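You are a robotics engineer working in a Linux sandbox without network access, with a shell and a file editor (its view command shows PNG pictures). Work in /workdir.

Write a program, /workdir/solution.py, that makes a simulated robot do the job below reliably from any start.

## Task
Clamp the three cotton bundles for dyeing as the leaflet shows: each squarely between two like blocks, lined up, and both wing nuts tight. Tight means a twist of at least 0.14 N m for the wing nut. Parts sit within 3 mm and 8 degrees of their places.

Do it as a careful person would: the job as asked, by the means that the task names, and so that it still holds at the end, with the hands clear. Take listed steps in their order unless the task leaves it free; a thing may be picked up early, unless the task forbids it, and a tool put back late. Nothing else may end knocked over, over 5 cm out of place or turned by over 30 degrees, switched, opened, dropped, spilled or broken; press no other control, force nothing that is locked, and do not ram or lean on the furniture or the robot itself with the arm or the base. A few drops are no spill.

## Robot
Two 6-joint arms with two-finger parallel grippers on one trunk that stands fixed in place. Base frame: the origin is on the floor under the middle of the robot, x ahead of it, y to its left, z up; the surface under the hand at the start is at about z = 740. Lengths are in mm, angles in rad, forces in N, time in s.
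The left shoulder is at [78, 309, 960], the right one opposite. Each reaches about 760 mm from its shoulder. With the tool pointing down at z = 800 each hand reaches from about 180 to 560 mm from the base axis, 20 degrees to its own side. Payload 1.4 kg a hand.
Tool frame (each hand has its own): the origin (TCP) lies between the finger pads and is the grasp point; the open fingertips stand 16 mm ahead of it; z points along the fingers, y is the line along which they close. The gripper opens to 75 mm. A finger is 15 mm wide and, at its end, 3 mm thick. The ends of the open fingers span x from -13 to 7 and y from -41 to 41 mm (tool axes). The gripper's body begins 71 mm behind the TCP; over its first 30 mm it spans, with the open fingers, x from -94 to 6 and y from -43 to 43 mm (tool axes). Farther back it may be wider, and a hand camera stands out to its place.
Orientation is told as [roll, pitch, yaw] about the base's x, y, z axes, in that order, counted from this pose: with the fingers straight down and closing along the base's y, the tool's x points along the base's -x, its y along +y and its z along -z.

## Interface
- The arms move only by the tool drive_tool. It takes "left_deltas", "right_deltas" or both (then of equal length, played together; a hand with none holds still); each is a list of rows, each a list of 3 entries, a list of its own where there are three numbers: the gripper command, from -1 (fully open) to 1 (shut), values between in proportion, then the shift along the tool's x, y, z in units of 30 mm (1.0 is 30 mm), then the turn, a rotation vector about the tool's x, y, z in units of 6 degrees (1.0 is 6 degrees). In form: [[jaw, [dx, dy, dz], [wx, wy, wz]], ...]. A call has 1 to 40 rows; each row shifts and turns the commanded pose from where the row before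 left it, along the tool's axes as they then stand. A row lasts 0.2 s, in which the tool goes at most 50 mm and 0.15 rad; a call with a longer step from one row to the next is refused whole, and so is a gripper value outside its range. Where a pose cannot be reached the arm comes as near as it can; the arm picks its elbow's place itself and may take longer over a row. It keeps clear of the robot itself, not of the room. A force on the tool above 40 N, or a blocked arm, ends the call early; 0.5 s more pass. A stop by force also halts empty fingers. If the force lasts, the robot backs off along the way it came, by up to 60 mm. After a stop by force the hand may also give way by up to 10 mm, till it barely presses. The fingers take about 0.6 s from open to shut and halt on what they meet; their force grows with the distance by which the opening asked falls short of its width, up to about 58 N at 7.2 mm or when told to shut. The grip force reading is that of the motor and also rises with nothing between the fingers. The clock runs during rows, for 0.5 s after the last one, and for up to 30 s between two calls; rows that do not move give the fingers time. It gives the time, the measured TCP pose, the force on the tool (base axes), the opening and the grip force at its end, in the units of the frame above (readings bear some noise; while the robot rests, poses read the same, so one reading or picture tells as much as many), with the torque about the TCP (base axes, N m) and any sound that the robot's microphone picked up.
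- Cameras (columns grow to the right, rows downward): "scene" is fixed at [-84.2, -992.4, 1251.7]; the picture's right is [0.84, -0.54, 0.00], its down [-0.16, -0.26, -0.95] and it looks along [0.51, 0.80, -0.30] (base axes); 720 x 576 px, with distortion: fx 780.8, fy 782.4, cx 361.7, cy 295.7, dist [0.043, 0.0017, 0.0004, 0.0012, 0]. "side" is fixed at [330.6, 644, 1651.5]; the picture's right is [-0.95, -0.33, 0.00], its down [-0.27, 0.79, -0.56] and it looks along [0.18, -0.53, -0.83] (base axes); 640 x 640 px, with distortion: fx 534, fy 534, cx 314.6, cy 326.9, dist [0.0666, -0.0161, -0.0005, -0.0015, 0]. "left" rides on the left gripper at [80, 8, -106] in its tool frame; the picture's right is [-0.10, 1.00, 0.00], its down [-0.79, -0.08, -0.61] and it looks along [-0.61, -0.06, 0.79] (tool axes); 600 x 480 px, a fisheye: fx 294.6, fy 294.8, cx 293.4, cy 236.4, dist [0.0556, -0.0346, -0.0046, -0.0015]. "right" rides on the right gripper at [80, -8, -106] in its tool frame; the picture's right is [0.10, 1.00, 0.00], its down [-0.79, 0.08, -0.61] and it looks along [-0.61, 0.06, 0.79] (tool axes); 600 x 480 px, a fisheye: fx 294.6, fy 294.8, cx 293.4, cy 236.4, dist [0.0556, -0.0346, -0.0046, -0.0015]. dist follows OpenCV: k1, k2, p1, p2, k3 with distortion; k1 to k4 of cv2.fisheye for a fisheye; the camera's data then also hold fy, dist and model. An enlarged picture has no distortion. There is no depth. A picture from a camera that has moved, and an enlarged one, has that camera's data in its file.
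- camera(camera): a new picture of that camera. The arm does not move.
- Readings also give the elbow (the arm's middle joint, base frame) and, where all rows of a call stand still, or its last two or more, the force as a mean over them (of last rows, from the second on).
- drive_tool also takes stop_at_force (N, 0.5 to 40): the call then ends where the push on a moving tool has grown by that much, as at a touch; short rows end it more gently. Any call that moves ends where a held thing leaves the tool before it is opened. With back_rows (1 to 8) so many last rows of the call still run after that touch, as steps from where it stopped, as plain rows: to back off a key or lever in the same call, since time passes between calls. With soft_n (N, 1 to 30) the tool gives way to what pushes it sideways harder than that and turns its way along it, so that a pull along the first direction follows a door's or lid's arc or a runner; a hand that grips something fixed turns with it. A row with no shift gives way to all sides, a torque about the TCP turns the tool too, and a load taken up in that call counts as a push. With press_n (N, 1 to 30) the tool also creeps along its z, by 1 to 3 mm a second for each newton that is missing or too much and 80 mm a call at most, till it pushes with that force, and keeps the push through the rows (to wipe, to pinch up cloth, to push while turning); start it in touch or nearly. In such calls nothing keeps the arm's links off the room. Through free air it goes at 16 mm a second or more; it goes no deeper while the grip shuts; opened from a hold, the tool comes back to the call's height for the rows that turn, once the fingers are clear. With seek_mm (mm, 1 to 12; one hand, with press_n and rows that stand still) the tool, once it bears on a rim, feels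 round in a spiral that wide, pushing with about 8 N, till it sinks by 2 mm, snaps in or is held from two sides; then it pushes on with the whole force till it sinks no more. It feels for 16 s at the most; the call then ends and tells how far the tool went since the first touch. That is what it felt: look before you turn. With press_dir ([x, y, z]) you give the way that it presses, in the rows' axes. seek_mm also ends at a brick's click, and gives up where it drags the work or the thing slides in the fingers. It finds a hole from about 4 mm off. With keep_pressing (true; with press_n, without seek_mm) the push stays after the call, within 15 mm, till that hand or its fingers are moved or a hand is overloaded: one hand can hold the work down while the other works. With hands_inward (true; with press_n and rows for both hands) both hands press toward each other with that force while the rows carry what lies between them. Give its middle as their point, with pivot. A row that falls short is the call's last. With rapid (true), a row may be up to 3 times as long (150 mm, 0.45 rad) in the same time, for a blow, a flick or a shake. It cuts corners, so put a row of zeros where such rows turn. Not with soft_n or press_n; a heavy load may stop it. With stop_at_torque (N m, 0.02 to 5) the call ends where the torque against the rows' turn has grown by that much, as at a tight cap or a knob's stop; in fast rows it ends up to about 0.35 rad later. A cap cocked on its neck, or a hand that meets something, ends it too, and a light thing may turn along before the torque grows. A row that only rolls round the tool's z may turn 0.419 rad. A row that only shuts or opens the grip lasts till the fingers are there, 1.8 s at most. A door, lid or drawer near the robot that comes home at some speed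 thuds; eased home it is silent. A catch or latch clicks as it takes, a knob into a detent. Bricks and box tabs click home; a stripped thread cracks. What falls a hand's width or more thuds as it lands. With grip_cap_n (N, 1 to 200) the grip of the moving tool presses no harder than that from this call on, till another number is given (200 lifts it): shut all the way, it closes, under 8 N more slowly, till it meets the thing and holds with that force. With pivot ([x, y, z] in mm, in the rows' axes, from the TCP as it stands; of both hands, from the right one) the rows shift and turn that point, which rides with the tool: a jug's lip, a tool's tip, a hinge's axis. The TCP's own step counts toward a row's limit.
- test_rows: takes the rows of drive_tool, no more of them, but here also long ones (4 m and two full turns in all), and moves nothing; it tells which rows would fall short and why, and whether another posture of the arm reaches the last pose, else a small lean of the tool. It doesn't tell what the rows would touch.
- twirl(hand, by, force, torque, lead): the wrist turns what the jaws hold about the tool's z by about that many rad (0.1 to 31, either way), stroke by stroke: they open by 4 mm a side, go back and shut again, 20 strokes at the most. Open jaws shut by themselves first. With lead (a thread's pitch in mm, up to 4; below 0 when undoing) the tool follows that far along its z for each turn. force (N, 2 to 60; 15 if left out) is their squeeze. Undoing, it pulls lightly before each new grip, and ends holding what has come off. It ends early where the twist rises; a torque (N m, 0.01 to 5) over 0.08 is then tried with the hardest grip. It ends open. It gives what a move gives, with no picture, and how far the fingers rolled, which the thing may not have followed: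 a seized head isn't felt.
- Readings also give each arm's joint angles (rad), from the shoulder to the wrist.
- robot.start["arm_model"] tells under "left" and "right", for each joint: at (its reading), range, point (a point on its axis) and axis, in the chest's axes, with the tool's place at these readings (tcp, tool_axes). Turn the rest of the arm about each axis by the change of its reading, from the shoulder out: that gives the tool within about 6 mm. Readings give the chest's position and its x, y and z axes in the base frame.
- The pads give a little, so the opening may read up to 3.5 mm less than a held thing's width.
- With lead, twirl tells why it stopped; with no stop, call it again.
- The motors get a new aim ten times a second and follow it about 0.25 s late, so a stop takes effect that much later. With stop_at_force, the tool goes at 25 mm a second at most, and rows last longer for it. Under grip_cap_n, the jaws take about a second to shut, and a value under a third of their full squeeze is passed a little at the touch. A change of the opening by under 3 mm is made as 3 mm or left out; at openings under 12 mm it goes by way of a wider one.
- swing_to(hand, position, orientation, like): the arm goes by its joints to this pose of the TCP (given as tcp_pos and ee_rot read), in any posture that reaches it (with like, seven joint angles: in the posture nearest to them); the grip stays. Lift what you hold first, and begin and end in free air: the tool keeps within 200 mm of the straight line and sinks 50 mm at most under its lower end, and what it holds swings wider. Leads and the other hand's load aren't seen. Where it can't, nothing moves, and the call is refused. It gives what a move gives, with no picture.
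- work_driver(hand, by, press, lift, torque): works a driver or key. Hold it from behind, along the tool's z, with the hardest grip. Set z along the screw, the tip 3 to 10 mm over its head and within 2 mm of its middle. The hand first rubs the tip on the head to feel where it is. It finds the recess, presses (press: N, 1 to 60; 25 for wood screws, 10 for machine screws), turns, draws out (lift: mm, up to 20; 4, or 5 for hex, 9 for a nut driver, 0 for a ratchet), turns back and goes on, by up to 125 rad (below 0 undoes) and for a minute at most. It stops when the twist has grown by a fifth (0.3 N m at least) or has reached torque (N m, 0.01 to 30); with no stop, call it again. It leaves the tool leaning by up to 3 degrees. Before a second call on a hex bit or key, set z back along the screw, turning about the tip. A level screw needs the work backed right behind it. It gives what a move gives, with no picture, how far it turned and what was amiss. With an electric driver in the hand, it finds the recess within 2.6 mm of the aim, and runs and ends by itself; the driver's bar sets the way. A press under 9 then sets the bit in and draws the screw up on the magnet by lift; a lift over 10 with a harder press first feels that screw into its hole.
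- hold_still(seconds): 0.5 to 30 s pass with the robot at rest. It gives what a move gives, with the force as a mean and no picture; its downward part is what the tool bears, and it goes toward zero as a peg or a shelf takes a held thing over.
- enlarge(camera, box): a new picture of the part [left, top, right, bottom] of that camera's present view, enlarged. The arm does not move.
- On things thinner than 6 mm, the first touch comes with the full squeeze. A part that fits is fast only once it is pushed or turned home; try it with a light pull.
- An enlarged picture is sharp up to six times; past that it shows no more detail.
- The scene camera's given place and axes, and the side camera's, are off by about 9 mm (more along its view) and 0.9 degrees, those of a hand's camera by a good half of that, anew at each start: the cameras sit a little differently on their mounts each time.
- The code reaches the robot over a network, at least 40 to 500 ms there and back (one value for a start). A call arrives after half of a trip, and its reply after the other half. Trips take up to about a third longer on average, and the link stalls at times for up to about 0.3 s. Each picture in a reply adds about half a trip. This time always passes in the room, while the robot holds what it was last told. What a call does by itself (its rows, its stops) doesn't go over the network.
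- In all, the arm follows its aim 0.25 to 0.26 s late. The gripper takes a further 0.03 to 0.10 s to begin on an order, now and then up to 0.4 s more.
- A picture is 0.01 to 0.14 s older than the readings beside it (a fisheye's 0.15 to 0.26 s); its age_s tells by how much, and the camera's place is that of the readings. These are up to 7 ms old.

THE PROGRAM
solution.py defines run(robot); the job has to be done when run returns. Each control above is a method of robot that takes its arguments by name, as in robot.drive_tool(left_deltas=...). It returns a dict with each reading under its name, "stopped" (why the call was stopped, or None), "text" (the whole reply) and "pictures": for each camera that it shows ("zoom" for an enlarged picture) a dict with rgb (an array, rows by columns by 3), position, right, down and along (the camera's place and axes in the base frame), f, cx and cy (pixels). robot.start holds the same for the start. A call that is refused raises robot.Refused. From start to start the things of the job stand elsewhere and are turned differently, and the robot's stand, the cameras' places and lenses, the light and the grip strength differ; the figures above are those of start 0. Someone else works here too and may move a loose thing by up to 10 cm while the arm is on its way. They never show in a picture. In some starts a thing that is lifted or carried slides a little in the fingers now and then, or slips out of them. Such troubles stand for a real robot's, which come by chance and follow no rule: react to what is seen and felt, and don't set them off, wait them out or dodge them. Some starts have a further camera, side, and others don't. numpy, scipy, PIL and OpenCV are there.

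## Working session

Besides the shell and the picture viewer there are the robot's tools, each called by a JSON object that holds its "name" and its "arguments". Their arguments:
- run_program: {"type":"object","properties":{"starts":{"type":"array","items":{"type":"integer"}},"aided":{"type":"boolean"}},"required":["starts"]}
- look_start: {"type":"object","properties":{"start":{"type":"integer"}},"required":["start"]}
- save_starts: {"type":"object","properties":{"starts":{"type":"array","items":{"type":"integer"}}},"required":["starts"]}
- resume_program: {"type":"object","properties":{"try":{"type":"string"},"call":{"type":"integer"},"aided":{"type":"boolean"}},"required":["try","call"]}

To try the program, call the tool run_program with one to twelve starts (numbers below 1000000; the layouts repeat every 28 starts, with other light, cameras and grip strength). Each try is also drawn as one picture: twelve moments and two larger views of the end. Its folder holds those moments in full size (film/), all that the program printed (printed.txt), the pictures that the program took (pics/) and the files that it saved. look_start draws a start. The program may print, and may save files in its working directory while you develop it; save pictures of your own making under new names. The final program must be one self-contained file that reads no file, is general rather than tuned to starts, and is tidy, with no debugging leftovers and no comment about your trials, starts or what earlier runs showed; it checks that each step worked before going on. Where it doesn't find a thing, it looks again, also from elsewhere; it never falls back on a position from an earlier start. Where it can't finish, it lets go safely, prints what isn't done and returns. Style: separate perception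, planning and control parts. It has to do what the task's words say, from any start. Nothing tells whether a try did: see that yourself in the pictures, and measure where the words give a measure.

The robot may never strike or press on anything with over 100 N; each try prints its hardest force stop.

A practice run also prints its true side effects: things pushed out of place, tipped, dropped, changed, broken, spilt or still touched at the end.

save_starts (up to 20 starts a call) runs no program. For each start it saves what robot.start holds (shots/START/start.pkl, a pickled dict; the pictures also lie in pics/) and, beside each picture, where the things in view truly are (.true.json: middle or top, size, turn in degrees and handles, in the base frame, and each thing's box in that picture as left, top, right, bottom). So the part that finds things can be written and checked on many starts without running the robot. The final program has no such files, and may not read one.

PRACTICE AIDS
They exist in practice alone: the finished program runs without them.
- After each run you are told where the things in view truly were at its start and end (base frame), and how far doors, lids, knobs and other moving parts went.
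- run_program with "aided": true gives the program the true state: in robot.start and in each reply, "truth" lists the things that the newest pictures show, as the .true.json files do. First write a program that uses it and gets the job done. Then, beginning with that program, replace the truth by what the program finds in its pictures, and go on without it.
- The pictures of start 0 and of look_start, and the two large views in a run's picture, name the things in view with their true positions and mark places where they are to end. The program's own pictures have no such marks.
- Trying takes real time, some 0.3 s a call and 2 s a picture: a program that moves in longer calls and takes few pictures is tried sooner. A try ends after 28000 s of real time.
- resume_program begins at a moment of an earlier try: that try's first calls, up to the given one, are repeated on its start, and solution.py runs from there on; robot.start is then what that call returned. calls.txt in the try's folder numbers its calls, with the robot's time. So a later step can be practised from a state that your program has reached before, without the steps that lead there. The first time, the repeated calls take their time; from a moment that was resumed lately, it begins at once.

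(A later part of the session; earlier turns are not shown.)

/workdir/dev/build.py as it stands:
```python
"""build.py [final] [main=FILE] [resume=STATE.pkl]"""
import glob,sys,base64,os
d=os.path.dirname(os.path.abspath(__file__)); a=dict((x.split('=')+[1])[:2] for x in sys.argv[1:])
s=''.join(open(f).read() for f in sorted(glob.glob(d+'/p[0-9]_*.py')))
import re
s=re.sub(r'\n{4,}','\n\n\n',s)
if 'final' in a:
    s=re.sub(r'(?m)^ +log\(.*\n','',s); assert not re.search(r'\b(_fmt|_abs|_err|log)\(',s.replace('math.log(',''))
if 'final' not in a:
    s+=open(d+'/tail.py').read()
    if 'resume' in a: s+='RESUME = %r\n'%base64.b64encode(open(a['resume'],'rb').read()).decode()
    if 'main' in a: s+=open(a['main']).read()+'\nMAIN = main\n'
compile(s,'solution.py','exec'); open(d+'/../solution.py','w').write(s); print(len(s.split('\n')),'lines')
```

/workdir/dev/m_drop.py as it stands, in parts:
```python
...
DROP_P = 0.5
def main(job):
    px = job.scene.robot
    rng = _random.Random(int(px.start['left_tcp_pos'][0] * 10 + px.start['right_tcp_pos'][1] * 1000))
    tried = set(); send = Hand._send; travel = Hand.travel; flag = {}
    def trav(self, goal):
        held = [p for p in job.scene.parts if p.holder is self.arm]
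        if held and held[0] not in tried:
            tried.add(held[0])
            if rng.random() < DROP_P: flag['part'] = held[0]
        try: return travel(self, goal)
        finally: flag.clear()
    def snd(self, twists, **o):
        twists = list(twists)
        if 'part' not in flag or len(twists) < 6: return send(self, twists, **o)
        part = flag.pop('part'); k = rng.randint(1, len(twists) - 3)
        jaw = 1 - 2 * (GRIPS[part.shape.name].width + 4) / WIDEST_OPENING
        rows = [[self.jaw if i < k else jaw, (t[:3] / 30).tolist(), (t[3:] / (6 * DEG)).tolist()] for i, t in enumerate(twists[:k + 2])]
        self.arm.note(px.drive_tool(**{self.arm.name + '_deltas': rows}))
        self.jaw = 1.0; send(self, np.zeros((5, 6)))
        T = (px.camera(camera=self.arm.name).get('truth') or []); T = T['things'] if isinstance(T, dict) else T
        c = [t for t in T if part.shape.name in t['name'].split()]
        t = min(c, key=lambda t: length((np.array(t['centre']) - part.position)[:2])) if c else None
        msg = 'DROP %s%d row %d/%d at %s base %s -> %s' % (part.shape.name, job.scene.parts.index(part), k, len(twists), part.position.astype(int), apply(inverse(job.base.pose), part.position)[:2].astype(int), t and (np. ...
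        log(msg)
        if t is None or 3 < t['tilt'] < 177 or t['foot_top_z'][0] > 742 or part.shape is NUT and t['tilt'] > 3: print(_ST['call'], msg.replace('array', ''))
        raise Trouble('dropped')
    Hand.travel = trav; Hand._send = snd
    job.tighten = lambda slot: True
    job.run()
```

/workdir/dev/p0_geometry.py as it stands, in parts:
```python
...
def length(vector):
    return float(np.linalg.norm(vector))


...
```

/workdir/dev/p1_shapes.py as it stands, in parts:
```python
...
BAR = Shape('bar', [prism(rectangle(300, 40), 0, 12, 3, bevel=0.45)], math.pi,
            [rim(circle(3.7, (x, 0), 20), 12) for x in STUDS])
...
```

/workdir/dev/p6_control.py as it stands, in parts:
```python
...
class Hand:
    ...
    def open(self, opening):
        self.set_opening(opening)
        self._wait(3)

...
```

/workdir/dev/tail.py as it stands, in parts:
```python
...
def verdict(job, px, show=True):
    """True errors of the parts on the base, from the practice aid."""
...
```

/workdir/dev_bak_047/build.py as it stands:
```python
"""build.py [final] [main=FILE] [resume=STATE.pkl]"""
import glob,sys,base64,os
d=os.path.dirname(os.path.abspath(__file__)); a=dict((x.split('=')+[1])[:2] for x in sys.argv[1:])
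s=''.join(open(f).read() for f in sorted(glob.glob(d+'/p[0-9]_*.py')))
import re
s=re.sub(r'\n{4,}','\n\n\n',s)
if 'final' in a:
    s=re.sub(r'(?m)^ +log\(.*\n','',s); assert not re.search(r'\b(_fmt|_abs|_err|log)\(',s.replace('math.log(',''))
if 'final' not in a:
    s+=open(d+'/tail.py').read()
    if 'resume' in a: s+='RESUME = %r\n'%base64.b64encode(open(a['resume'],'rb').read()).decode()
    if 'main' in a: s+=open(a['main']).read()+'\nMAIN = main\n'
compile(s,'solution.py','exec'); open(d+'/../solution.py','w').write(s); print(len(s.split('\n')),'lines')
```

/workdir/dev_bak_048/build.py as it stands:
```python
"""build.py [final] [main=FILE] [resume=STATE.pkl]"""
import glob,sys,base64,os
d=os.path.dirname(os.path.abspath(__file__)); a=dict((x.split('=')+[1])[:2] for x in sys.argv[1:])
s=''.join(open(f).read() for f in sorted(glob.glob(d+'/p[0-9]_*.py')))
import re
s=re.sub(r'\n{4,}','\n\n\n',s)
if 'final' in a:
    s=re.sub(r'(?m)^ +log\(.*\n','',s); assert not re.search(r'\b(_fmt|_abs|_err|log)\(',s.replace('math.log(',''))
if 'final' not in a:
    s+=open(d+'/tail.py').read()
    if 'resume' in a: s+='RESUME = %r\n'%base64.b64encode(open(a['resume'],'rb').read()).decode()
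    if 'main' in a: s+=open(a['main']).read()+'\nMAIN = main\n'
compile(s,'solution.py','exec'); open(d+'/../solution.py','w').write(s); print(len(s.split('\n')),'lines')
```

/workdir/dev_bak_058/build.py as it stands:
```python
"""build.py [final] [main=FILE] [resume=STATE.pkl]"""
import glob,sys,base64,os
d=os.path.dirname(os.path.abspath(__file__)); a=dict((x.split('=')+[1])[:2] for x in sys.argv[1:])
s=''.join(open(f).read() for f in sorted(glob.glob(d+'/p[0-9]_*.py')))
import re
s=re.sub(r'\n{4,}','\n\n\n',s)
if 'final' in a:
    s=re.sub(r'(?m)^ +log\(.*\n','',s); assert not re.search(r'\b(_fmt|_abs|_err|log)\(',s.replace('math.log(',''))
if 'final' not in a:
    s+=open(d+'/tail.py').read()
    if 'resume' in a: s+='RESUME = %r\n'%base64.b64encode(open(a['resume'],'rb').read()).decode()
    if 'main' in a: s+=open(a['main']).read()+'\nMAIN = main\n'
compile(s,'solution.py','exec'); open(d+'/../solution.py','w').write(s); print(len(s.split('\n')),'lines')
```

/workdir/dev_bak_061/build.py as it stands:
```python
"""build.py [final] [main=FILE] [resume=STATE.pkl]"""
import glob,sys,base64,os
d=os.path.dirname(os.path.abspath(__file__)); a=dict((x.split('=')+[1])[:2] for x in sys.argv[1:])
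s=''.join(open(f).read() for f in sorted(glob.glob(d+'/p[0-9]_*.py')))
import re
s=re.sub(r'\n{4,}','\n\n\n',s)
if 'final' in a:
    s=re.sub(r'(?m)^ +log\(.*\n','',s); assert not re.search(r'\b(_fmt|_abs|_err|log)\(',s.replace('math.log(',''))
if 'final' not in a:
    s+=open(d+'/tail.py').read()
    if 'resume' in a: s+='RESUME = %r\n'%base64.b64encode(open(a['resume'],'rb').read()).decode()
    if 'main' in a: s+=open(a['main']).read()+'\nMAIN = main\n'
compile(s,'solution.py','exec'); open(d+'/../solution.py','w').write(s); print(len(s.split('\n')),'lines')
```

```bash
cd /workdir/dev; grep -h DROP ../runs/063_*/log.txt | grep -E "nut|bar" | cut -d' ' -f3- | sed 's/array//' ; python - <<'E'
s=open('m_drop.py').read()
s=s.replace("if held and held[0] not in tried:\n            tried.add(held[0])\n            if rng.random() < DROP_P: flag['part'] = held[0]",
"if held and held[0].shape is BAR and len(tried) < 4 and length((goal - job.base.pose)[:2, 3]) < 60:\n            tried.add(len(tried)); flag['part'] = held[0]")
s=s.replace("k = rng.randint(1, len(twists) - 3)","k = rng.randint(len(twists) // 3, len(twists) - 3)")
s=s.replace("        if t is None or 3 <","        verdict(job, px, False)\n        if True or 3 <")
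s=s.replace("job.tighten = lambda slot: True","job.tighten = lambda slot: True; job.slots = job.slots[:-2]")
open('m_dropbar.py','w').write(s)
E
python build.py main=m_dropbar.py
```

```text
DROP nut11 row 6/15 at [392  46 853] base [-153    1] -> (([386,  25, 750]), 0)
DROP bar9 row 2/14 at [514 224 808] base [-13 107] -> (([562, 252, 746]), 0)
DROP nut11 row 29/33 at [385 309 859] base [-127    1] -> (([399, 306, 829]), 53)
DROP nut12 row 14/22 at [386 313 864] base [-133    3] -> (([399, 306, 829]), 53)
DROP bar9 row 3/16 at [520 254 843] base [110  72] -> (([570, 227, 746]), 0)
DROP nut12 row 7/40 at [379 -97 860] base [241 -51] -> (([ 337, -117,  750]), 0)
DROP nut12 row 24/38 at [490 401 848] base [-74  65] -> (([508, 419, 746]), 111)
2440 lines
```

{"name": "run_program", "arguments": {"starts": [257,259,261,265,268,273], "aided": true}}

```text
start 257: the program ran to its end; ended at 850 s after 347 calls; force stops 0; side effects: none; picture: runs/064_start257/film.png
truly, at the start (base frame, mm): dye clamp base middle [361.0, 117.0, 784.0], turned -116.0 degrees; round resist block middle [311.0, 328.0, 748.0], turned -59.0 degrees; round resist block middle [478.0, 478.0, 748.0], turned -82.0 degrees; folded cotton bundle middle [477.0, -81.0, 750.0], turned -86.0 degrees; square resist block middle [288.0, 395.0, 748.0], turned -84.0 degrees; square resist block middle [401.0, 486.0, 748.0], turned -80.0 degrees; folded cotton bundle middle [392.0, -142.0, 750.0], turned -109.0 degrees; triangle resist block middle [323.0, 502.0, 748.0], turned 93.0 degrees; triangle resist block middle [374.0, 329.0, 748.0], turned -84.0 degrees; folded cotton bundle middle [535.0, -304.0, 750.0], turned -95.0 degrees; clamp bar middle [531.0, 146.0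, 746.0], turned 99.0 degrees; wing nut middle [324.0, -123.0, 750.0], turned -108.0 degrees; wing nut middle [415.0, -236.0, 750.0], turned -37.0 degrees
truly, at the end (base frame, mm): dye clamp base middle [362.0, 116.0, 784.0], turned -115.0 degrees; round resist block middle [394.0, 185.0, 760.0], turned -160.0 degrees; round resist block middle [391.0, 186.0, 796.0], turned -118.0 degrees; folded cotton bundle middle [326.0, 47.0, 778.0], turned -33.0 degrees; square resist block middle [361.0, 116.0, 796.0], turned 157.0 degrees; square resist block middle [361.0, 116.0, 760.0], turned -115.0 degrees; folded cotton bundle middle [390.0, 186.0, 778.0], turned -23.0 degrees; triangle resist block middle [321.0, 56.0, 796.0], turned 4.0 degrees; triangle resist block middle [320.0, 46.0, 760.0], turned 125.0 degrees; folded cotton bundle middle [359.0, 116.0, 778.0], turned -23.0 degrees; clamp bar middle [408.0, 100.0, 755.0], turned 65.0 degrees; wing nut middle [324.0, -123.0, 750.0], turned -108.0 degrees; wing nut middle [415.0, -236.0, 750.0], turned -37.0 degrees; centre medallion middle [355.0, -715.0, 744.0], turned -90.0 degrees; red fabric petal middle [301.0, -815.0, 746.0], turned -88.0 degrees; blue fabric petal middle [406.0, -816.0, 746.0], turned -79.0 degrees
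215 DROP bar9 row 9/15 at [365 115 859] base [-2  2] -> (([425,  78, 746]), 180)
232 DROP bar9 row 5/12 at [359 117 859] base [-2 -5] -> (([463,  71, 746]), 0)
247 DROP bar9 row 4/12 at [365 118 859] base [-3  1] -> (([408, 100, 755]), 31)
Stopped: no way to move the bar.
Not done: the bar is not in place; the upper triangle block is not tight; the bar is not tight.
ro(-0 -0|0) sq(0 -1|0) tr(-0 -1|0) bu(1 -4|2) bu(1 -3|2) bu(2 -3|-8) ro(0 -3|-0) sq(0 -1|2) tr(1 -5|-1)
calls 347 sim 850.0 cpu 246 missing []

start 259: the program ran to its end; ended at 825 s after 385 calls; force stops 0; side effects: none; picture: runs/064_start259/film.png
truly, at the start (base frame, mm): dye clamp base middle [445.0, 219.0, 784.0], turned 77.0 degrees; round resist block middle [299.0, 427.0, 748.0], turned -97.0 degrees; round resist block middle [449.0, 488.0, 748.0], turned -133.0 degrees; folded cotton bundle middle [539.0, -17.0, 750.0], turned -28.0 degrees; square resist block middle [270.0, 492.0, 748.0], turned -49.0 degrees; square resist block middle [501.0, 591.0, 748.0], turned 49.0 degrees; folded cotton bundle middle [450.0, -48.0, 750.0], turned -62.0 degrees; triangle resist block middle [421.0, 618.0, 748.0], turned -56.0 degrees; triangle resist block middle [364.0, 425.0, 748.0], turned -73.0 degrees; folded cotton bundle middle [438.0, -232.0, 750.0], turned -90.0 degrees; clamp bar middle [581.0, 341.0, 746.0], turned -93.0 degrees; wing nut middle [369.0, -64.0, 750.0], turned -64.0 degrees; wing nut middle [319.0, -66.0, 750.0], turned -71.0 degrees
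truly, at the end (base frame, mm): dye clamp base middle [444.0, 219.0, 784.0], turned 77.0 degrees; round resist block middle [427.0, 145.0, 760.0], turned -65.0 degrees; round resist block middle [417.0, 148.0, 796.0], turned 165.0 degrees; folded cotton bundle middle [439.0, 221.0, 778.0], turned -108.0 degrees; square resist block middle [440.0, 225.0, 796.0], turned 169.0 degrees; square resist block middle [444.0, 219.0, 760.0], turned -12.0 degrees; folded cotton bundle middle [420.0, 147.0, 778.0], turned -107.0 degrees; triangle resist block middle [468.0, 297.0, 760.0], turned -43.0 degrees; triangle resist block middle [400.0, 287.0, 748.0], turned -63.0 degrees; folded cotton bundle middle [460.0, 295.0, 778.0], turned 163.0 degrees; clamp bar middle [445.0, 218.0, 810.0], turned 77.0 degrees; wing nut middle [369.0, -64.0, 750.0], turned -64.0 degrees; wing nut middle [319.0, -66.0, 750.0], turned -71.0 degrees; centre medallion middle [355.0, -665.0, 744.0], turned -90.0 degrees; red fabric petal middle [301.0, -765.0, 746.0], turned -88.0 degrees; blue fabric petal middle [406.0, -766.0, 746.0], turned -79.0 degrees
267 DROP bar9 row 8/15 at [443 219 858] base [ 1 -2] -> (([539, 224, 746]), 180)
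281 DROP bar9 row 27/34 at [445 222 857] base [6 0] -> (([541, 229, 746]), 180)
295 DROP bar9 row 6/13 at [443 218 859] base [ 2 -1] -> (([528, 217, 746]), 0)
309 DROP bar9 row 30/36 at [439 226 861] base [7 0] -> (([321, 223, 746]), 0)
Not done: the upper triangle block is not tight; the bar is not tight.
ro(0 -0|-0) sq(0 0|1) tr(-0 1|-0) bu(0 7|-4) bu(1 5|-5) bu(2 2|-4) ro(1 10|-0) sq(5 5|2) tr(-0 1|-0) ba(-1 -1|0)
calls 385 sim 824.1 cpu 160 missing []

start 261: the program ran to its end; ended at 1514 s after 610 calls; force stops 0; side effects: none; picture: runs/064_start261/film.png
truly, at the start (base frame, mm): dye clamp base middle [384.0, 201.0, 784.0], turned 53.0 degrees; round resist block middle [352.0, 422.0, 748.0], turned -126.0 degrees; round resist block middle [492.0, 451.0, 748.0], turned -138.0 degrees; folded cotton bundle middle [440.0, -50.0, 750.0], turned 139.0 degrees; square resist block middle [336.0, 491.0, 748.0], turned -49.0 degrees; square resist block middle [418.0, 604.0, 748.0], turned 114.0 degrees; folded cotton bundle middle [529.0, -31.0, 750.0], turned 41.0 degrees; triangle resist block middle [258.0, 567.0, 748.0], turned -71.0 degrees; triangle resist block middle [419.0, 416.0, 748.0], turned -177.0 degrees; folded cotton bundle middle [536.0, -197.0, 750.0], turned 27.0 degrees; clamp bar middle [570.0, 184.0, 746.0], turned -78.0 degrees; wing nut middle [279.0, -34.0, 750.0], turned -114.0 degrees; wing nut middle [341.0, -63.0, 750.0], turned -85.0 degrees
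truly, at the end (base frame, mm): dye clamp base middle [381.0, 194.0, 784.0], turned 53.0 degrees; round resist block middle [336.0, 134.0, 796.0], turned -168.0 degrees; round resist block middle [335.0, 133.0, 760.0], turned -122.0 degrees; folded cotton bundle middle [402.0, 213.0, 782.0], turned 149.0 degrees; square resist block middle [380.0, 194.0, 760.0], turned -127.0 degrees; square resist block middle [278.0, 208.0, 757.0], turned -16.0 degrees; folded cotton bundle middle [434.0, 273.0, 775.0], turned 162.0 degrees; triangle resist block middle [437.0, 255.0, 760.0], turned -67.0 degrees; triangle resist block middle [423.0, 349.0, 748.0], turned -126.0 degrees; folded cotton bundle middle [337.0, 135.0, 778.0], turned 52.0 degrees; clamp bar middle [464.0, 200.0, 774.0], turned -28.0 degrees; wing nut middle [279.0, -34.0, 750.0], turned -114.0 degrees; wing nut middle [341.0, -63.0, 750.0], turned -85.0 degrees; centre medallion middle [355.0, -665.0, 744.0], turned -90.0 degrees; red fabric petal middle [301.0, -765.0, 746.0], turned -88.0 degrees; blue fabric petal middle [406.0, -766.0, 746.0], turned -79.0 degrees
265 DROP bar9 row 22/30 at [381 203 860] base [4 3] -> (([463, 202, 776]), 35)
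Stopped: the bar is not where it was.
Not done: the bar is not in place; the upper triangle block is not tight; the bar is not tight.
ro(-0 0|0) sq(-1 1|0) tr(1 -1|0) bu(2 -0|-1) bu(28 -5|6) bu(19 5|19) ro(1 -0|0) sq(-1 1|0) tr(1 -1|0)
calls 610 sim 1513.5 cpu 335 missing ['bar']

start 265: the program ran to its end; ended at 971 s after 488 calls; force stops 0; side effects: none; picture: runs/064_start265/film.png
truly, at the start (base frame, mm): dye clamp base middle [375.0, 284.0, 784.0], turned -44.0 degrees; round resist block middle [272.0, 473.0, 748.0], turned -65.0 degrees; round resist block middle [503.0, 486.0, 748.0], turned -96.0 degrees; folded cotton bundle middle [485.0, 108.0, 750.0], turned -81.0 degrees; square resist block middle [252.0, 574.0, 748.0], turned -6.0 degrees; square resist block middle [459.0, 661.0, 748.0], turned 91.0 degrees; folded cotton bundle middle [519.0, -19.0, 750.0], turned -88.0 degrees; triangle resist block middle [266.0, 639.0, 748.0], turned -74.0 degrees; triangle resist block middle [418.0, 520.0, 748.0], turned -104.0 degrees; folded cotton bundle middle [342.0, -165.0, 750.0], turned -61.0 degrees; clamp bar middle [572.0, 227.0, 746.0], turned -92.0 degrees; wing nut middle [331.0, 40.0, 750.0], turned 57.0 degrees; wing nut middle [392.0, -4.0, 750.0], turned -91.0 degrees
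truly, at the end (base frame, mm): dye clamp base middle [398.0, 303.0, 784.0], turned -54.0 degrees; round resist block middle [353.0, 365.0, 796.0], turned -111.0 degrees; round resist block middle [353.0, 365.0, 760.0], turned -153.0 degrees; folded cotton bundle middle [353.0, 365.0, 778.0], turned -144.0 degrees; square resist block middle [398.0, 303.0, 760.0], turned -54.0 degrees; square resist block middle [399.0, 302.0, 796.0], turned 126.0 degrees; folded cotton bundle middle [444.0, 242.0, 778.0], turned -144.0 degrees; triangle resist block middle [441.0, 234.0, 760.0], turned -174.0 degrees; triangle resist block middle [442.0, 234.0, 796.0], turned -174.0 degrees; folded cotton bundle middle [398.0, 303.0, 778.0], turned 36.0 degrees; clamp bar middle [398.0, 303.0, 810.0], turned -54.0 degrees; wing nut middle [331.0, 40.0, 750.0], turned 57.0 degrees; wing nut middle [392.0, -4.0, 750.0], turned -91.0 degrees; centre medallion middle [355.0, -565.0, 744.0], turned -90.0 degrees; red fabric petal middle [301.0, -665.0, 746.0], turned -88.0 degrees; blue fabric petal middle [406.0, -666.0, 746.0], turned -79.0 degrees
356 DROP bar9 row 13/16 at [397 302 853] base [ 0 -1] -> (([455, 353, 746]), 180)
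382 DROP bar9 row 7/12 at [396 306 860] base [-3  0] -> (([397, 306, 833]), 180)
Not done: the upper triangle block is not tight; the bar is not tight.
ro(-1 0|-0) sq(-0 0|-0) tr(-0 1|0) bu(-1 0|0) bu(-0 0|0) bu(0 1|0) ro(-1 0|-0) sq(1 0|0) tr(0 2|0) ba(-0 0|0)
calls 488 sim 970.7 cpu 166 missing []

start 268: the program ran to its end; ended at 1160 s after 516 calls; force stops 0; side effects: none; picture: runs/064_start268/film.png
truly, at the start (base frame, mm): dye clamp base middle [407.0, 151.0, 784.0], turned -75.0 degrees; round resist block middle [296.0, 253.0, 748.0], turned -99.0 degrees; round resist block middle [460.0, 444.0, 748.0], turned -107.0 degrees; folded cotton bundle middle [468.0, -59.0, 750.0], turned -38.0 degrees; square resist block middle [310.0, 347.0, 748.0], turned -100.0 degrees; square resist block middle [432.0, 558.0, 748.0], turned -124.0 degrees; folded cotton bundle middle [394.0, -169.0, 750.0], turned -118.0 degrees; triangle resist block middle [349.0, 481.0, 748.0], turned -73.0 degrees; triangle resist block middle [385.0, 371.0, 748.0], turned 3.0 degrees; folded cotton bundle middle [370.0, -302.0, 750.0], turned -113.0 degrees; clamp bar middle [575.0, 74.0, 746.0], turned 103.0 degrees; wing nut middle [318.0, -29.0, 750.0], turned -179.0 degrees; wing nut middle [307.0, -160.0, 750.0], turned -45.0 degrees
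truly, at the end (base frame, mm): dye clamp base middle [408.0, 151.0, 784.0], turned -74.0 degrees; round resist block middle [233.0, 237.0, 748.0], turned -58.0 degrees; round resist block middle [388.0, 224.0, 760.0], turned -44.0 degrees; folded cotton bundle middle [386.0, 226.0, 778.0], turned -73.0 degrees; square resist block middle [408.0, 150.0, 796.0], turned -164.0 degrees; square resist block middle [408.0, 150.0, 760.0], turned -164.0 degrees; folded cotton bundle middle [408.0, 151.0, 778.0], turned -74.0 degrees; triangle resist block middle [423.0, 71.0, 796.0], turned 164.0 degrees; triangle resist block middle [430.0, 80.0, 760.0], turned -74.0 degrees; folded cotton bundle middle [428.0, 80.0, 778.0], turned 15.0 degrees; clamp bar middle [408.0, 150.0, 810.0], turned 106.0 degrees; wing nut middle [318.0, -29.0, 750.0], turned -179.0 degrees; wing nut middle [307.0, -160.0, 750.0], turned -45.0 degrees; centre medallion middle [355.0, -715.0, 744.0], turned -90.0 degrees; red fabric petal middle [301.0, -815.0, 746.0], turned -88.0 degrees; blue fabric petal middle [406.0, -816.0, 746.0], turned -79.0 degrees
344 DROP bar9 row 7/15 at [414 154 863] base [-2  5] -> (([488, 141, 746]), 180)
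377 DROP bar9 row 7/13 at [413 155 858] base [-3  5] -> (([477, 190, 746]), 0)
393 DROP bar9 row 8/12 at [412 153 854] base [-1  1] -> (([466, 180, 746]), 0)
430 DROP bar9 row 5/14 at [427 178 845] base [-20  22] -> (([452, 233, 746]), 0)
Not done: the upper triangle block is not tight; the bar is not tight.
ro(0 1|0) sq(1 -0|0) tr(-2 -1|0) bu(-2 -0|1) bu(0 -0|0) bu(-2 -0|-1) ro(0 1|0) sq(1 -0|0) tr(-0 -0|-2) ba(1 -0|0)
calls 516 sim 1158.6 cpu 199 missing []

start 273: the program ran to its end; ended at 1370 s after 612 calls; force stops 0; side effects: none; picture: runs/064_start273/film.png
truly, at the start (base frame, mm): dye clamp base middle [363.0, 205.0, 784.0], turned -81.0 degrees; round resist block middle [304.0, 409.0, 748.0], turned 117.0 degrees; round resist block middle [406.0, 547.0, 748.0], turned -23.0 degrees; folded cotton bundle middle [386.0, 5.0, 750.0], turned -101.0 degrees; square resist block middle [272.0, 519.0, 748.0], turned 111.0 degrees; square resist block middle [514.0, 560.0, 748.0], turned -133.0 degrees; folded cotton bundle middle [418.0, -101.0, 750.0], turned -79.0 degrees; triangle resist block middle [456.0, 649.0, 748.0], turned -36.0 degrees; triangle resist block middle [421.0, 445.0, 748.0], turned -55.0 degrees; folded cotton bundle middle [533.0, -161.0, 750.0], turned -105.0 degrees; clamp bar middle [524.0, 73.0, 746.0], turned 90.0 degrees; wing nut middle [277.0, -48.0, 750.0], turned -101.0 degrees; wing nut middle [341.0, -73.0, 750.0], turned -63.0 degrees
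truly, at the end (base frame, mm): dye clamp base middle [364.0, 205.0, 784.0], turned -81.0 degrees; round resist block middle [351.0, 284.0, 796.0], turned 73.0 degrees; round resist block middle [353.0, 280.0, 760.0], turned -166.0 degrees; folded cotton bundle middle [353.0, 281.0, 778.0], turned -82.0 degrees; square resist block middle [362.0, 207.0, 796.0], turned 96.0 degrees; square resist block middle [364.0, 205.0, 760.0], turned -174.0 degrees; folded cotton bundle middle [365.0, 205.0, 778.0], turned 4.0 degrees; triangle resist block middle [369.0, 123.0, 760.0], turned 158.0 degrees; triangle resist block middle [380.0, 128.0, 796.0], turned -83.0 degrees; folded cotton bundle middle [376.0, 129.0, 778.0], turned 9.0 degrees; clamp bar middle [302.0, 222.0, 791.0], turned -128.0 degrees; wing nut middle [277.0, -48.0, 750.0], turned -101.0 degrees; wing nut middle [341.0, -73.0, 750.0], turned -63.0 degrees; centre medallion middle [355.0, -615.0, 744.0], turned -90.0 degrees; red fabric petal middle [301.0, -715.0, 746.0], turned -88.0 degrees; blue fabric petal middle [406.0, -716.0, 746.0], turned -79.0 degrees
267 DROP bar9 row 6/16 at [405 177 842] base [32 38] -> (([448, 145, 746]), 0)
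283 DROP bar9 row 9/13 at [363 201 854] base [2 0] -> (([366, 207, 819]), 6)
364 DROP bar9 row 6/9 at [354 221 855] base [-1  0] -> (([285, 226, 746]), 180)
384 DROP bar9 row 23/37 at [342 224 854] base [ -9 -14] -> (([302, 222, 791]), 163)
Stopped: the bar has moved.
Not done: the bar is not in place; the upper triangle block is not tight; the bar is not tight.
ro(0 1|-0) sq(-0 0|-3) tr(0 -1|-1) bu(-1 1|-1) bu(0 1|-5) bu(1 -0|0) ro(-4 -0|-0) sq(-2 -2|-3) tr(2 2|-2)
calls 612 sim 1369.1 cpu 281 missing []
```

```bash
cd /workdir; sed -n 1,200p dev/p1_shapes.py | grep -vE '^\s*$' | cut -c1-150; cat dev/lib.py
```

```text
# ======================================================================================
# Shapes
# ======================================================================================
class Solid:
    """A convex body with sample points along its edges; a bevel takes so much off the sharp ones."""
    def __init__(self, vertices, spacing=2.5, bevel=0.0):
        self.vertices = np.asarray(vertices, float)
        hull = ConvexHull(self.vertices)
        self.planes = np.unique(hull.equations.round(5), axis=0)
        points, tangents, normals = [], [], []
        for face, (corners, neighbours) in enumerate(zip(hull.simplices, hull.neighbors)):
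            for k, other in enumerate(neighbours):
                pair = hull.equations[[face, other], :3]
                if other < face or pair[0] @ pair[1] > 0.99999:
                    continue
                a, b = self.vertices[np.delete(corners, k)]
                count = max(1, round(length(b - a) / spacing))
                points += [a + (b - a) * (i + 0.5) / count for i in range(count)]
                tangents += [unit(b - a)] * count
                normals += [pair] * count
        self.points, self.tangents, self.normals = map(np.array, (points, tangents, normals))
        self.sharp = (self.normals[:, 0] * self.normals[:, 1]).sum(1) < 0.75
        self.points -= bevel * unit(self.normals.sum(1)) * self.sharp[:, None]
    def keep_edges(self, kept):
        self.points, self.tangents, self.normals, self.sharp = (
            rows[kept] for rows in (self.points, self.tangents, self.normals, self.sharp))
    def distance(self, points):
        """About how far the points lie outside; negative inside."""
        return (points @ self.planes[:, :3].T + self.planes[:, 3]).max(-1)
    def hides(self, eye, points, margin):
        """Which of the lines of sight from the eye to the points pass through the body."""
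        at_eye = self.planes[:, :3] @ eye + self.planes[:, 3] - margin
        slope = (points - eye) @ self.planes[:, :3].T
        cross = -at_eye / np.where(np.abs(slope) < 1e-9, 1e-9, slope)
        enter = np.where(slope < 0, cross, 0).max(1)
        leave = np.where(slope >= 0, cross, 1).min(1)
        return enter < np.minimum(leave, 1)
def polygon(corners, radius, centre=(0, 0), phase=0.0):
    angles = phase + np.arange(corners) * 2 * math.pi / corners
    return np.c_[np.cos(angles), np.sin(angles)] * radius + centre
def circle(radius, centre=(0, 0), corners=32):
    return polygon(corners, radius * (1 + 4 / corners ** 2), centre)
def rectangle(x, y, centre=(0, 0)):
    return np.array([(x, y), (-x, y), (-x, -y), (x, -y)]) / 2 + centre
def triangle(side, centre=(0, 0)):
    return polygon(3, side / math.sqrt(3), centre, math.pi / 2)
def loft(lower, bottom, upper, top, spacing=2.5, bevel=0.0):
    return Solid([(*corner, bottom) for corner in lower] + [(*corner, top) for corner in upper], spacing, bevel)
def prism(outline, bottom, top, spacing=2.5, bevel=0.0):
    return loft(outline, bottom, outline, top, spacing, bevel)
def rim(outline, z, spacing=2.5):
    """Rows of point and tangent along the rim of a recess in an upper face."""
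    solid = prism(outline, z - 5, z, spacing)
    return np.c_[solid.points, solid.tangents][solid.points[:, 2] > z - 1e-6]
@dataclass(eq=False)
class Shape:
    """A kind of thing.  A part's origin is the middle of its underside."""
    name: str
    solids: list
    symmetry: float = 2 * math.pi        # the least turn about z that leaves it alike
    rims: list = field(default_factory=list)
    rods: list = field(default_factory=list)        # upright steel: x, y, bottom, top, radius
    coloured: int = 1                    # so many of the solids have the thing's own colour
    outline_only: bool = False           # the edges between its own faces cannot be made out
    def __post_init__(self):
        self.bodies = self.solids + [prism(circle(r, (x, y), 8), bottom, top) for x, y, bottom, top, r in self.rods]
        self.corners = np.vstack([body.vertices for body in self.bodies])
        self.points = np.vstack([body.points for body in self.bodies])
        self.height = float(self.corners[:, 2].max())
        self.radius = float(np.linalg.norm(self.corners[:, :2], axis=1).max())
    def edges(self, eye):
        """Rows for the edges seen from the eye: point, tangent, way out of the outline, rod's radius."""
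        rows = [np.c_[points, np.zeros((len(points), 4))] for points in self.rims]
        for index, solid in enumerate(self.solids):
            facing = np.einsum('nk,nfk->nf', unit(eye - solid.points), solid.normals)
            outline = (facing > 0).sum(1) == 1
            outward = solid.normals.sum(1) * outline[:, None] * (index < self.coloured)
            seen = outline | (solid.sharp & (facing.min(1) > 0.08) & (not self.outline_only))
            rows.append(np.c_[solid.points, solid.tangents, outward, np.zeros(len(seen))][seen])
        rows = np.vstack(rows)
        if len(self.bodies) > 1:
            rows = rows[~self.hides(eye, rows[:, :3])]
        rods = [(x, y, z, 0, 0, 1, 0, 0, 0, r) for x, y, bottom, top, r in self.rods
                for z in np.arange(bottom + 5, top - 3, 2.0)]
        return np.vstack([rows, np.reshape(rods, (-1, 10))])
    def likenesses(self):
        """Turns about z that leave the shape alike; eighteen for a round one."""
        step = max(self.symmetry, math.pi / 9)
        return [turn(z=k * step) for k in range(round(2 * math.pi / step))]
    def turned_like(self, place, wanted):
        """The shape at this place, under the pose that is turned most nearly like the wanted one."""
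        angle = yaw_of(inverse(place) @ wanted)
        return place @ turn(z=angle - wrap(angle, self.symmetry))
    def hides(self, eye, points, margin=-0.2):
        return np.any([body.hides(eye, points, margin) for body in self.bodies], axis=0)
    def distance(self, points):
        return np.min([body.distance(points) for body in self.bodies], axis=0)
BOARD_TOP, POCKET_FLOOR, STUD_TOP = 16.0, 12.0, 87.5
STUDS = (-130.0, 130.0)
POCKETS = {'round': (-76.0, 0.0), 'square': (0.0, 0.0), 'triangle': (76.0, -4.0)}
WING = [(4.8, 1.15), (12.55, 4.8), (18.0, 11.6), (18.0, 14.6), (14.95, 19.35), (10.05, 18.6), (4.8, 7.85)]
BAR_TOP, HUB_TOP, THREAD_PITCH = 76.0, 10.0, 1.0
def stud_end(x):
    """What stands out of the bar."""
    shank = prism(circle(2.85, (x, 0), 20), BAR_TOP, STUD_TOP - 1.8, 1.2)
    shank.keep_edges(np.abs(shank.tangents[:, 2]) > 0.5)
    tip = loft(circle(2.85, (x, 0), 20), STUD_TOP - 1.8, circle(1.95, (x, 0), 20), STUD_TOP)
    tip.keep_edges(tip.points[:, 2] > STUD_TOP - 1.5)
    return [shank, tip]
BASE = Shape(
    'base',
    [prism(rectangle(300, 72), 1, BOARD_TOP, 4)] + stud_end(STUDS[0]) + stud_end(STUDS[1]),
    rims=[rim(circle(19.6, POCKETS['round']), BOARD_TOP),
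          rim(rectangle(34.4, 34.4, POCKETS['square']), BOARD_TOP, 3),
          rim(triangle(45.6, POCKETS['triangle']), BOARD_TOP, 3)],
    rods=[(x, 0, BOARD_TOP, BAR_TOP, 2.9) for x in STUDS])
BLOCKS = [Shape('round', [prism(circle(18.85, corners=48), 0, 16, bevel=0.3)], DEG),
          Shape('square', [prism(rectangle(33.6, 33.6), 0, 16, bevel=0.4)], math.pi / 2),
          Shape('triangle', [prism(triangle(43.3), 0, 16, bevel=0.5)], 2 * math.pi / 3)]
BUNDLE = Shape('bundle', [prism(rectangle(52, 52), 0, 20, bevel=0.5)], math.pi / 2, outline_only=True)
BAR = Shape('bar', [prism(rectangle(300, 40), 0, 12, 3, bevel=0.45)], math.pi,
            [rim(circle(3.7, (x, 0), 20), 12) for x in STUDS])
NUT = Shape(
    'nut',
    [loft(circle(9.5), 1.4, circle(8.85), 2.05, 1.8),
     loft(circle(6.4, corners=24), 2.1, circle(5.88, corners=24), HUB_TOP, 1.6)]
    + [Solid([(side * x, y, z) for x, z in WING for y in (-1.55, 1.55)], 1.6) for side in (-1, 1)],
    math.pi, [rim(circle(3.32), HUB_TOP)], coloured=0)
# Cuts through a finger in the tool's frame: z, back x, front x, thickness.
FINGER = [(16.0, -6.5, 6.5, 2.5), (-12.8, -31.8, 7.8, 6.3), (-51.0, -65.0, 9.0, 21.3)]
FINGER_ROOT = [(-12.8, -38.0, 7.8, 6.3), (-42.0, -96.0, 9.0, 20.0), (-70.0, -96.0, 9.0, 26.0)]
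WIDEST_OPENING = 75
PALM = Shape('palm', [prism(rectangle(107, 130, (-42.5, 0)), -102, -58, 12)])
WRIST_AND_CAMERA = [prism(rectangle(90, 80, (-44, 0)), -200, -102, 20),
                    prism(rectangle(30, 46, (86, 0)), -127, -94, 10)]
def finger_solids(opening, cuts, spacing):
    return [Solid([(x, side * (opening / 2 + y), z) for z, back, front, thickness in pair
                   for x in (back, front) for y in (0, thickness)], spacing)
            for side in (-1, 1) for pair in zip(cuts, cuts[1:])]
@functools.lru_cache(maxsize=None)
def finger_shape(opening):
    """Both fingers as the hand's camera sees them, in the tool's frame."""
    solids = finger_solids(opening, FINGER, 2.5)
    for solid in solids:
        solid.keep_edges(np.abs(solid.points[:, 2] - FINGER[1][0]) > 0.1)
    return Shape('finger', solids, coloured=len(solids), outline_only=True)
@functools.lru_cache(maxsize=None)
def gripper_shape(opening):
    """The room that the whole hand takes, in the tool's frame."""
    fingers = finger_solids(opening, FINGER[:2], 7) + finger_solids(opening, FINGER_ROOT, 14)
    return Shape('gripper', fingers + PALM.solids + WRIST_AND_CAMERA)
import glob,os,pickle,sys
_d=os.path.dirname(os.path.abspath(__file__))
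for _f in sorted(glob.glob(_d+'/p[0-9]_*.py')): exec(compile(open(_f).read(),_f,'exec'))
from mont import mont
sys.path.insert(0,'/workdir')
np.set_printoptions(precision=2,suppress=True,linewidth=200)
def overlay(view,items,S=2,crop=None):
    im=cv2.resize(view.rgb.astype(np.uint8),None,fx=S,fy=S,interpolation=cv2.INTER_CUBIC); allp=[]
    for shape,place in items:
        e=project_edges(view,shape,place); allp.append(e.uv)
        for p,o in zip(e.uv,e.outline): cv2.circle(im,tuple(int(round(x*16)) for x in (p+.5)*S-.5),14,(255,0,255) if o else (0,255,0),-1,cv2.LINE_AA,4)
    if crop and len(np.vstack(allp)):
        p=np.vstack(allp)*S; c=(p.min(0)+p.max(0))/2; r=(p.max(0)-p.min(0)).max()/2+crop
        im=cv2.getRectSubPix(im,(int(2*r),int(2*r)),tuple(c))
    return im
def true_pose(t): return level_pose(t['centre'][0],t['centre'][1],t['foot_top_z'][0],t['yaw']*DEG)
def reading_pose(r,h): return pose(Rotation.from_euler('xyz',r[h+'_ee_rot']).as_matrix()@FINGERS_DOWN,r[h+'_tcp_pos'])
def restored(run,call):
    from layouts import start
    run=run if '/' in run else glob.glob(f'/workdir/runs/{run}*')[0]
    fs=sorted(glob.glob(run+'/state_*.pkl')); f=[x for x in fs if int(x[-8:-4])<=call][-1]; st=pickle.load(open(f,'rb'))
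    class R: pass
    r=R(); r.start=start(int(run.split('start')[-1])%28); job=Job(r)
    t=open(_d+'/tail.py').read(); exec(t[t.index('def _restore'):t.index('def checkpoint')],globals()); _restore(job,st); return job
```

```bash
cd /workdir; ls; ls dev; wc -l dev/p*.py; cat dev/build.py
```

```text
dev
dev_bak_037
dev_bak_043
dev_bak_047
dev_bak_048
dev_bak_058
dev_bak_061
dump.py
layouts.py
m.png
m1.png
m2.png
m_scene.png
m_side.png
pics
runs
shots
solution.py
solution_049.py
start0
bias.py
bias2.py
build.py
cal.pkl
cal2.pkl
common.py
e1.py
e2.py
e3.py
e4.py
ed.py
end049.txt
fitview.py
g1.py
g10.py
g11.py
g12.py
g2.py
g3.py
g4.py
g5.py
g6.py
g7.py
g8.py
g9.py
kin.py
lg.sh
lib.py
m_bar.py
m_drag.py
m_drag2.py
m_drop.py
m_dropbar.py
m_none.py
m_nut.py
m_nut2.py
m_nut3.py
m_nut4.py
m_nuts.py
m_one.py
m_recheck.py
m_rest.py
m_slab.py
m_stack.py
m_track.py
mont.py
p0_geometry.py
p1_shapes.py
p2_vision.py
p3_arm.py
p4_scene.py
p5_plan.py
p6_control.py
p7_job.py
pics.py
rock.py
t_bars.py
t_barsize.py
t_cam.py
t_col.py
t_col2.py
t_cover.py
t_draw.py
t_draw2.py
t_leaf.py
t_match.py
t_nut.py
t_plan.py
t_replay.py
t_resid.py
t_size.py
t_str.py
t_strip.py
t_stroke.py
t_watch.py
tail.py
v0.py
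verify.py
w1.txt
w2.txt
walk.py
   116 dev/p0_geometry.py
   193 dev/p1_shapes.py
   332 dev/p2_vision.py
   249 dev/p3_arm.py
   273 dev/p4_scene.py
   410 dev/p5_plan.py
   149 dev/p6_control.py
   556 dev/p7_job.py
     6 dev/pics.py
  2284 total
"""build.py [final] [main=FILE] [resume=STATE.pkl]"""
import glob,sys,base64,os
d=os.path.dirname(os.path.abspath(__file__)); a=dict((x.split('=')+[1])[:2] for x in sys.argv[1:])
s=''.join(open(f).read() for f in sorted(glob.glob(d+'/p[0-9]_*.py')))
import re
s=re.sub(r'\n{4,}','\n\n\n',s)
if 'final' in a:
    s=re.sub(r'(?m)^ +log\(.*\n','',s); assert not re.search(r'\b(_fmt|_abs|_err|log)\(',s.replace('math.log(',''))
if 'final' not in a:
    s+=open(d+'/tail.py').read()
    if 'resume' in a: s+='RESUME = %r\n'%base64.b64encode(open(a['resume'],'rb').read()).decode()
    if 'main' in a: s+=open(a['main']).read()+'\nMAIN = main\n'
compile(s,'solution.py','exec'); open(d+'/../solution.py','w').write(s); print(len(s.split('\n')),'lines')
```

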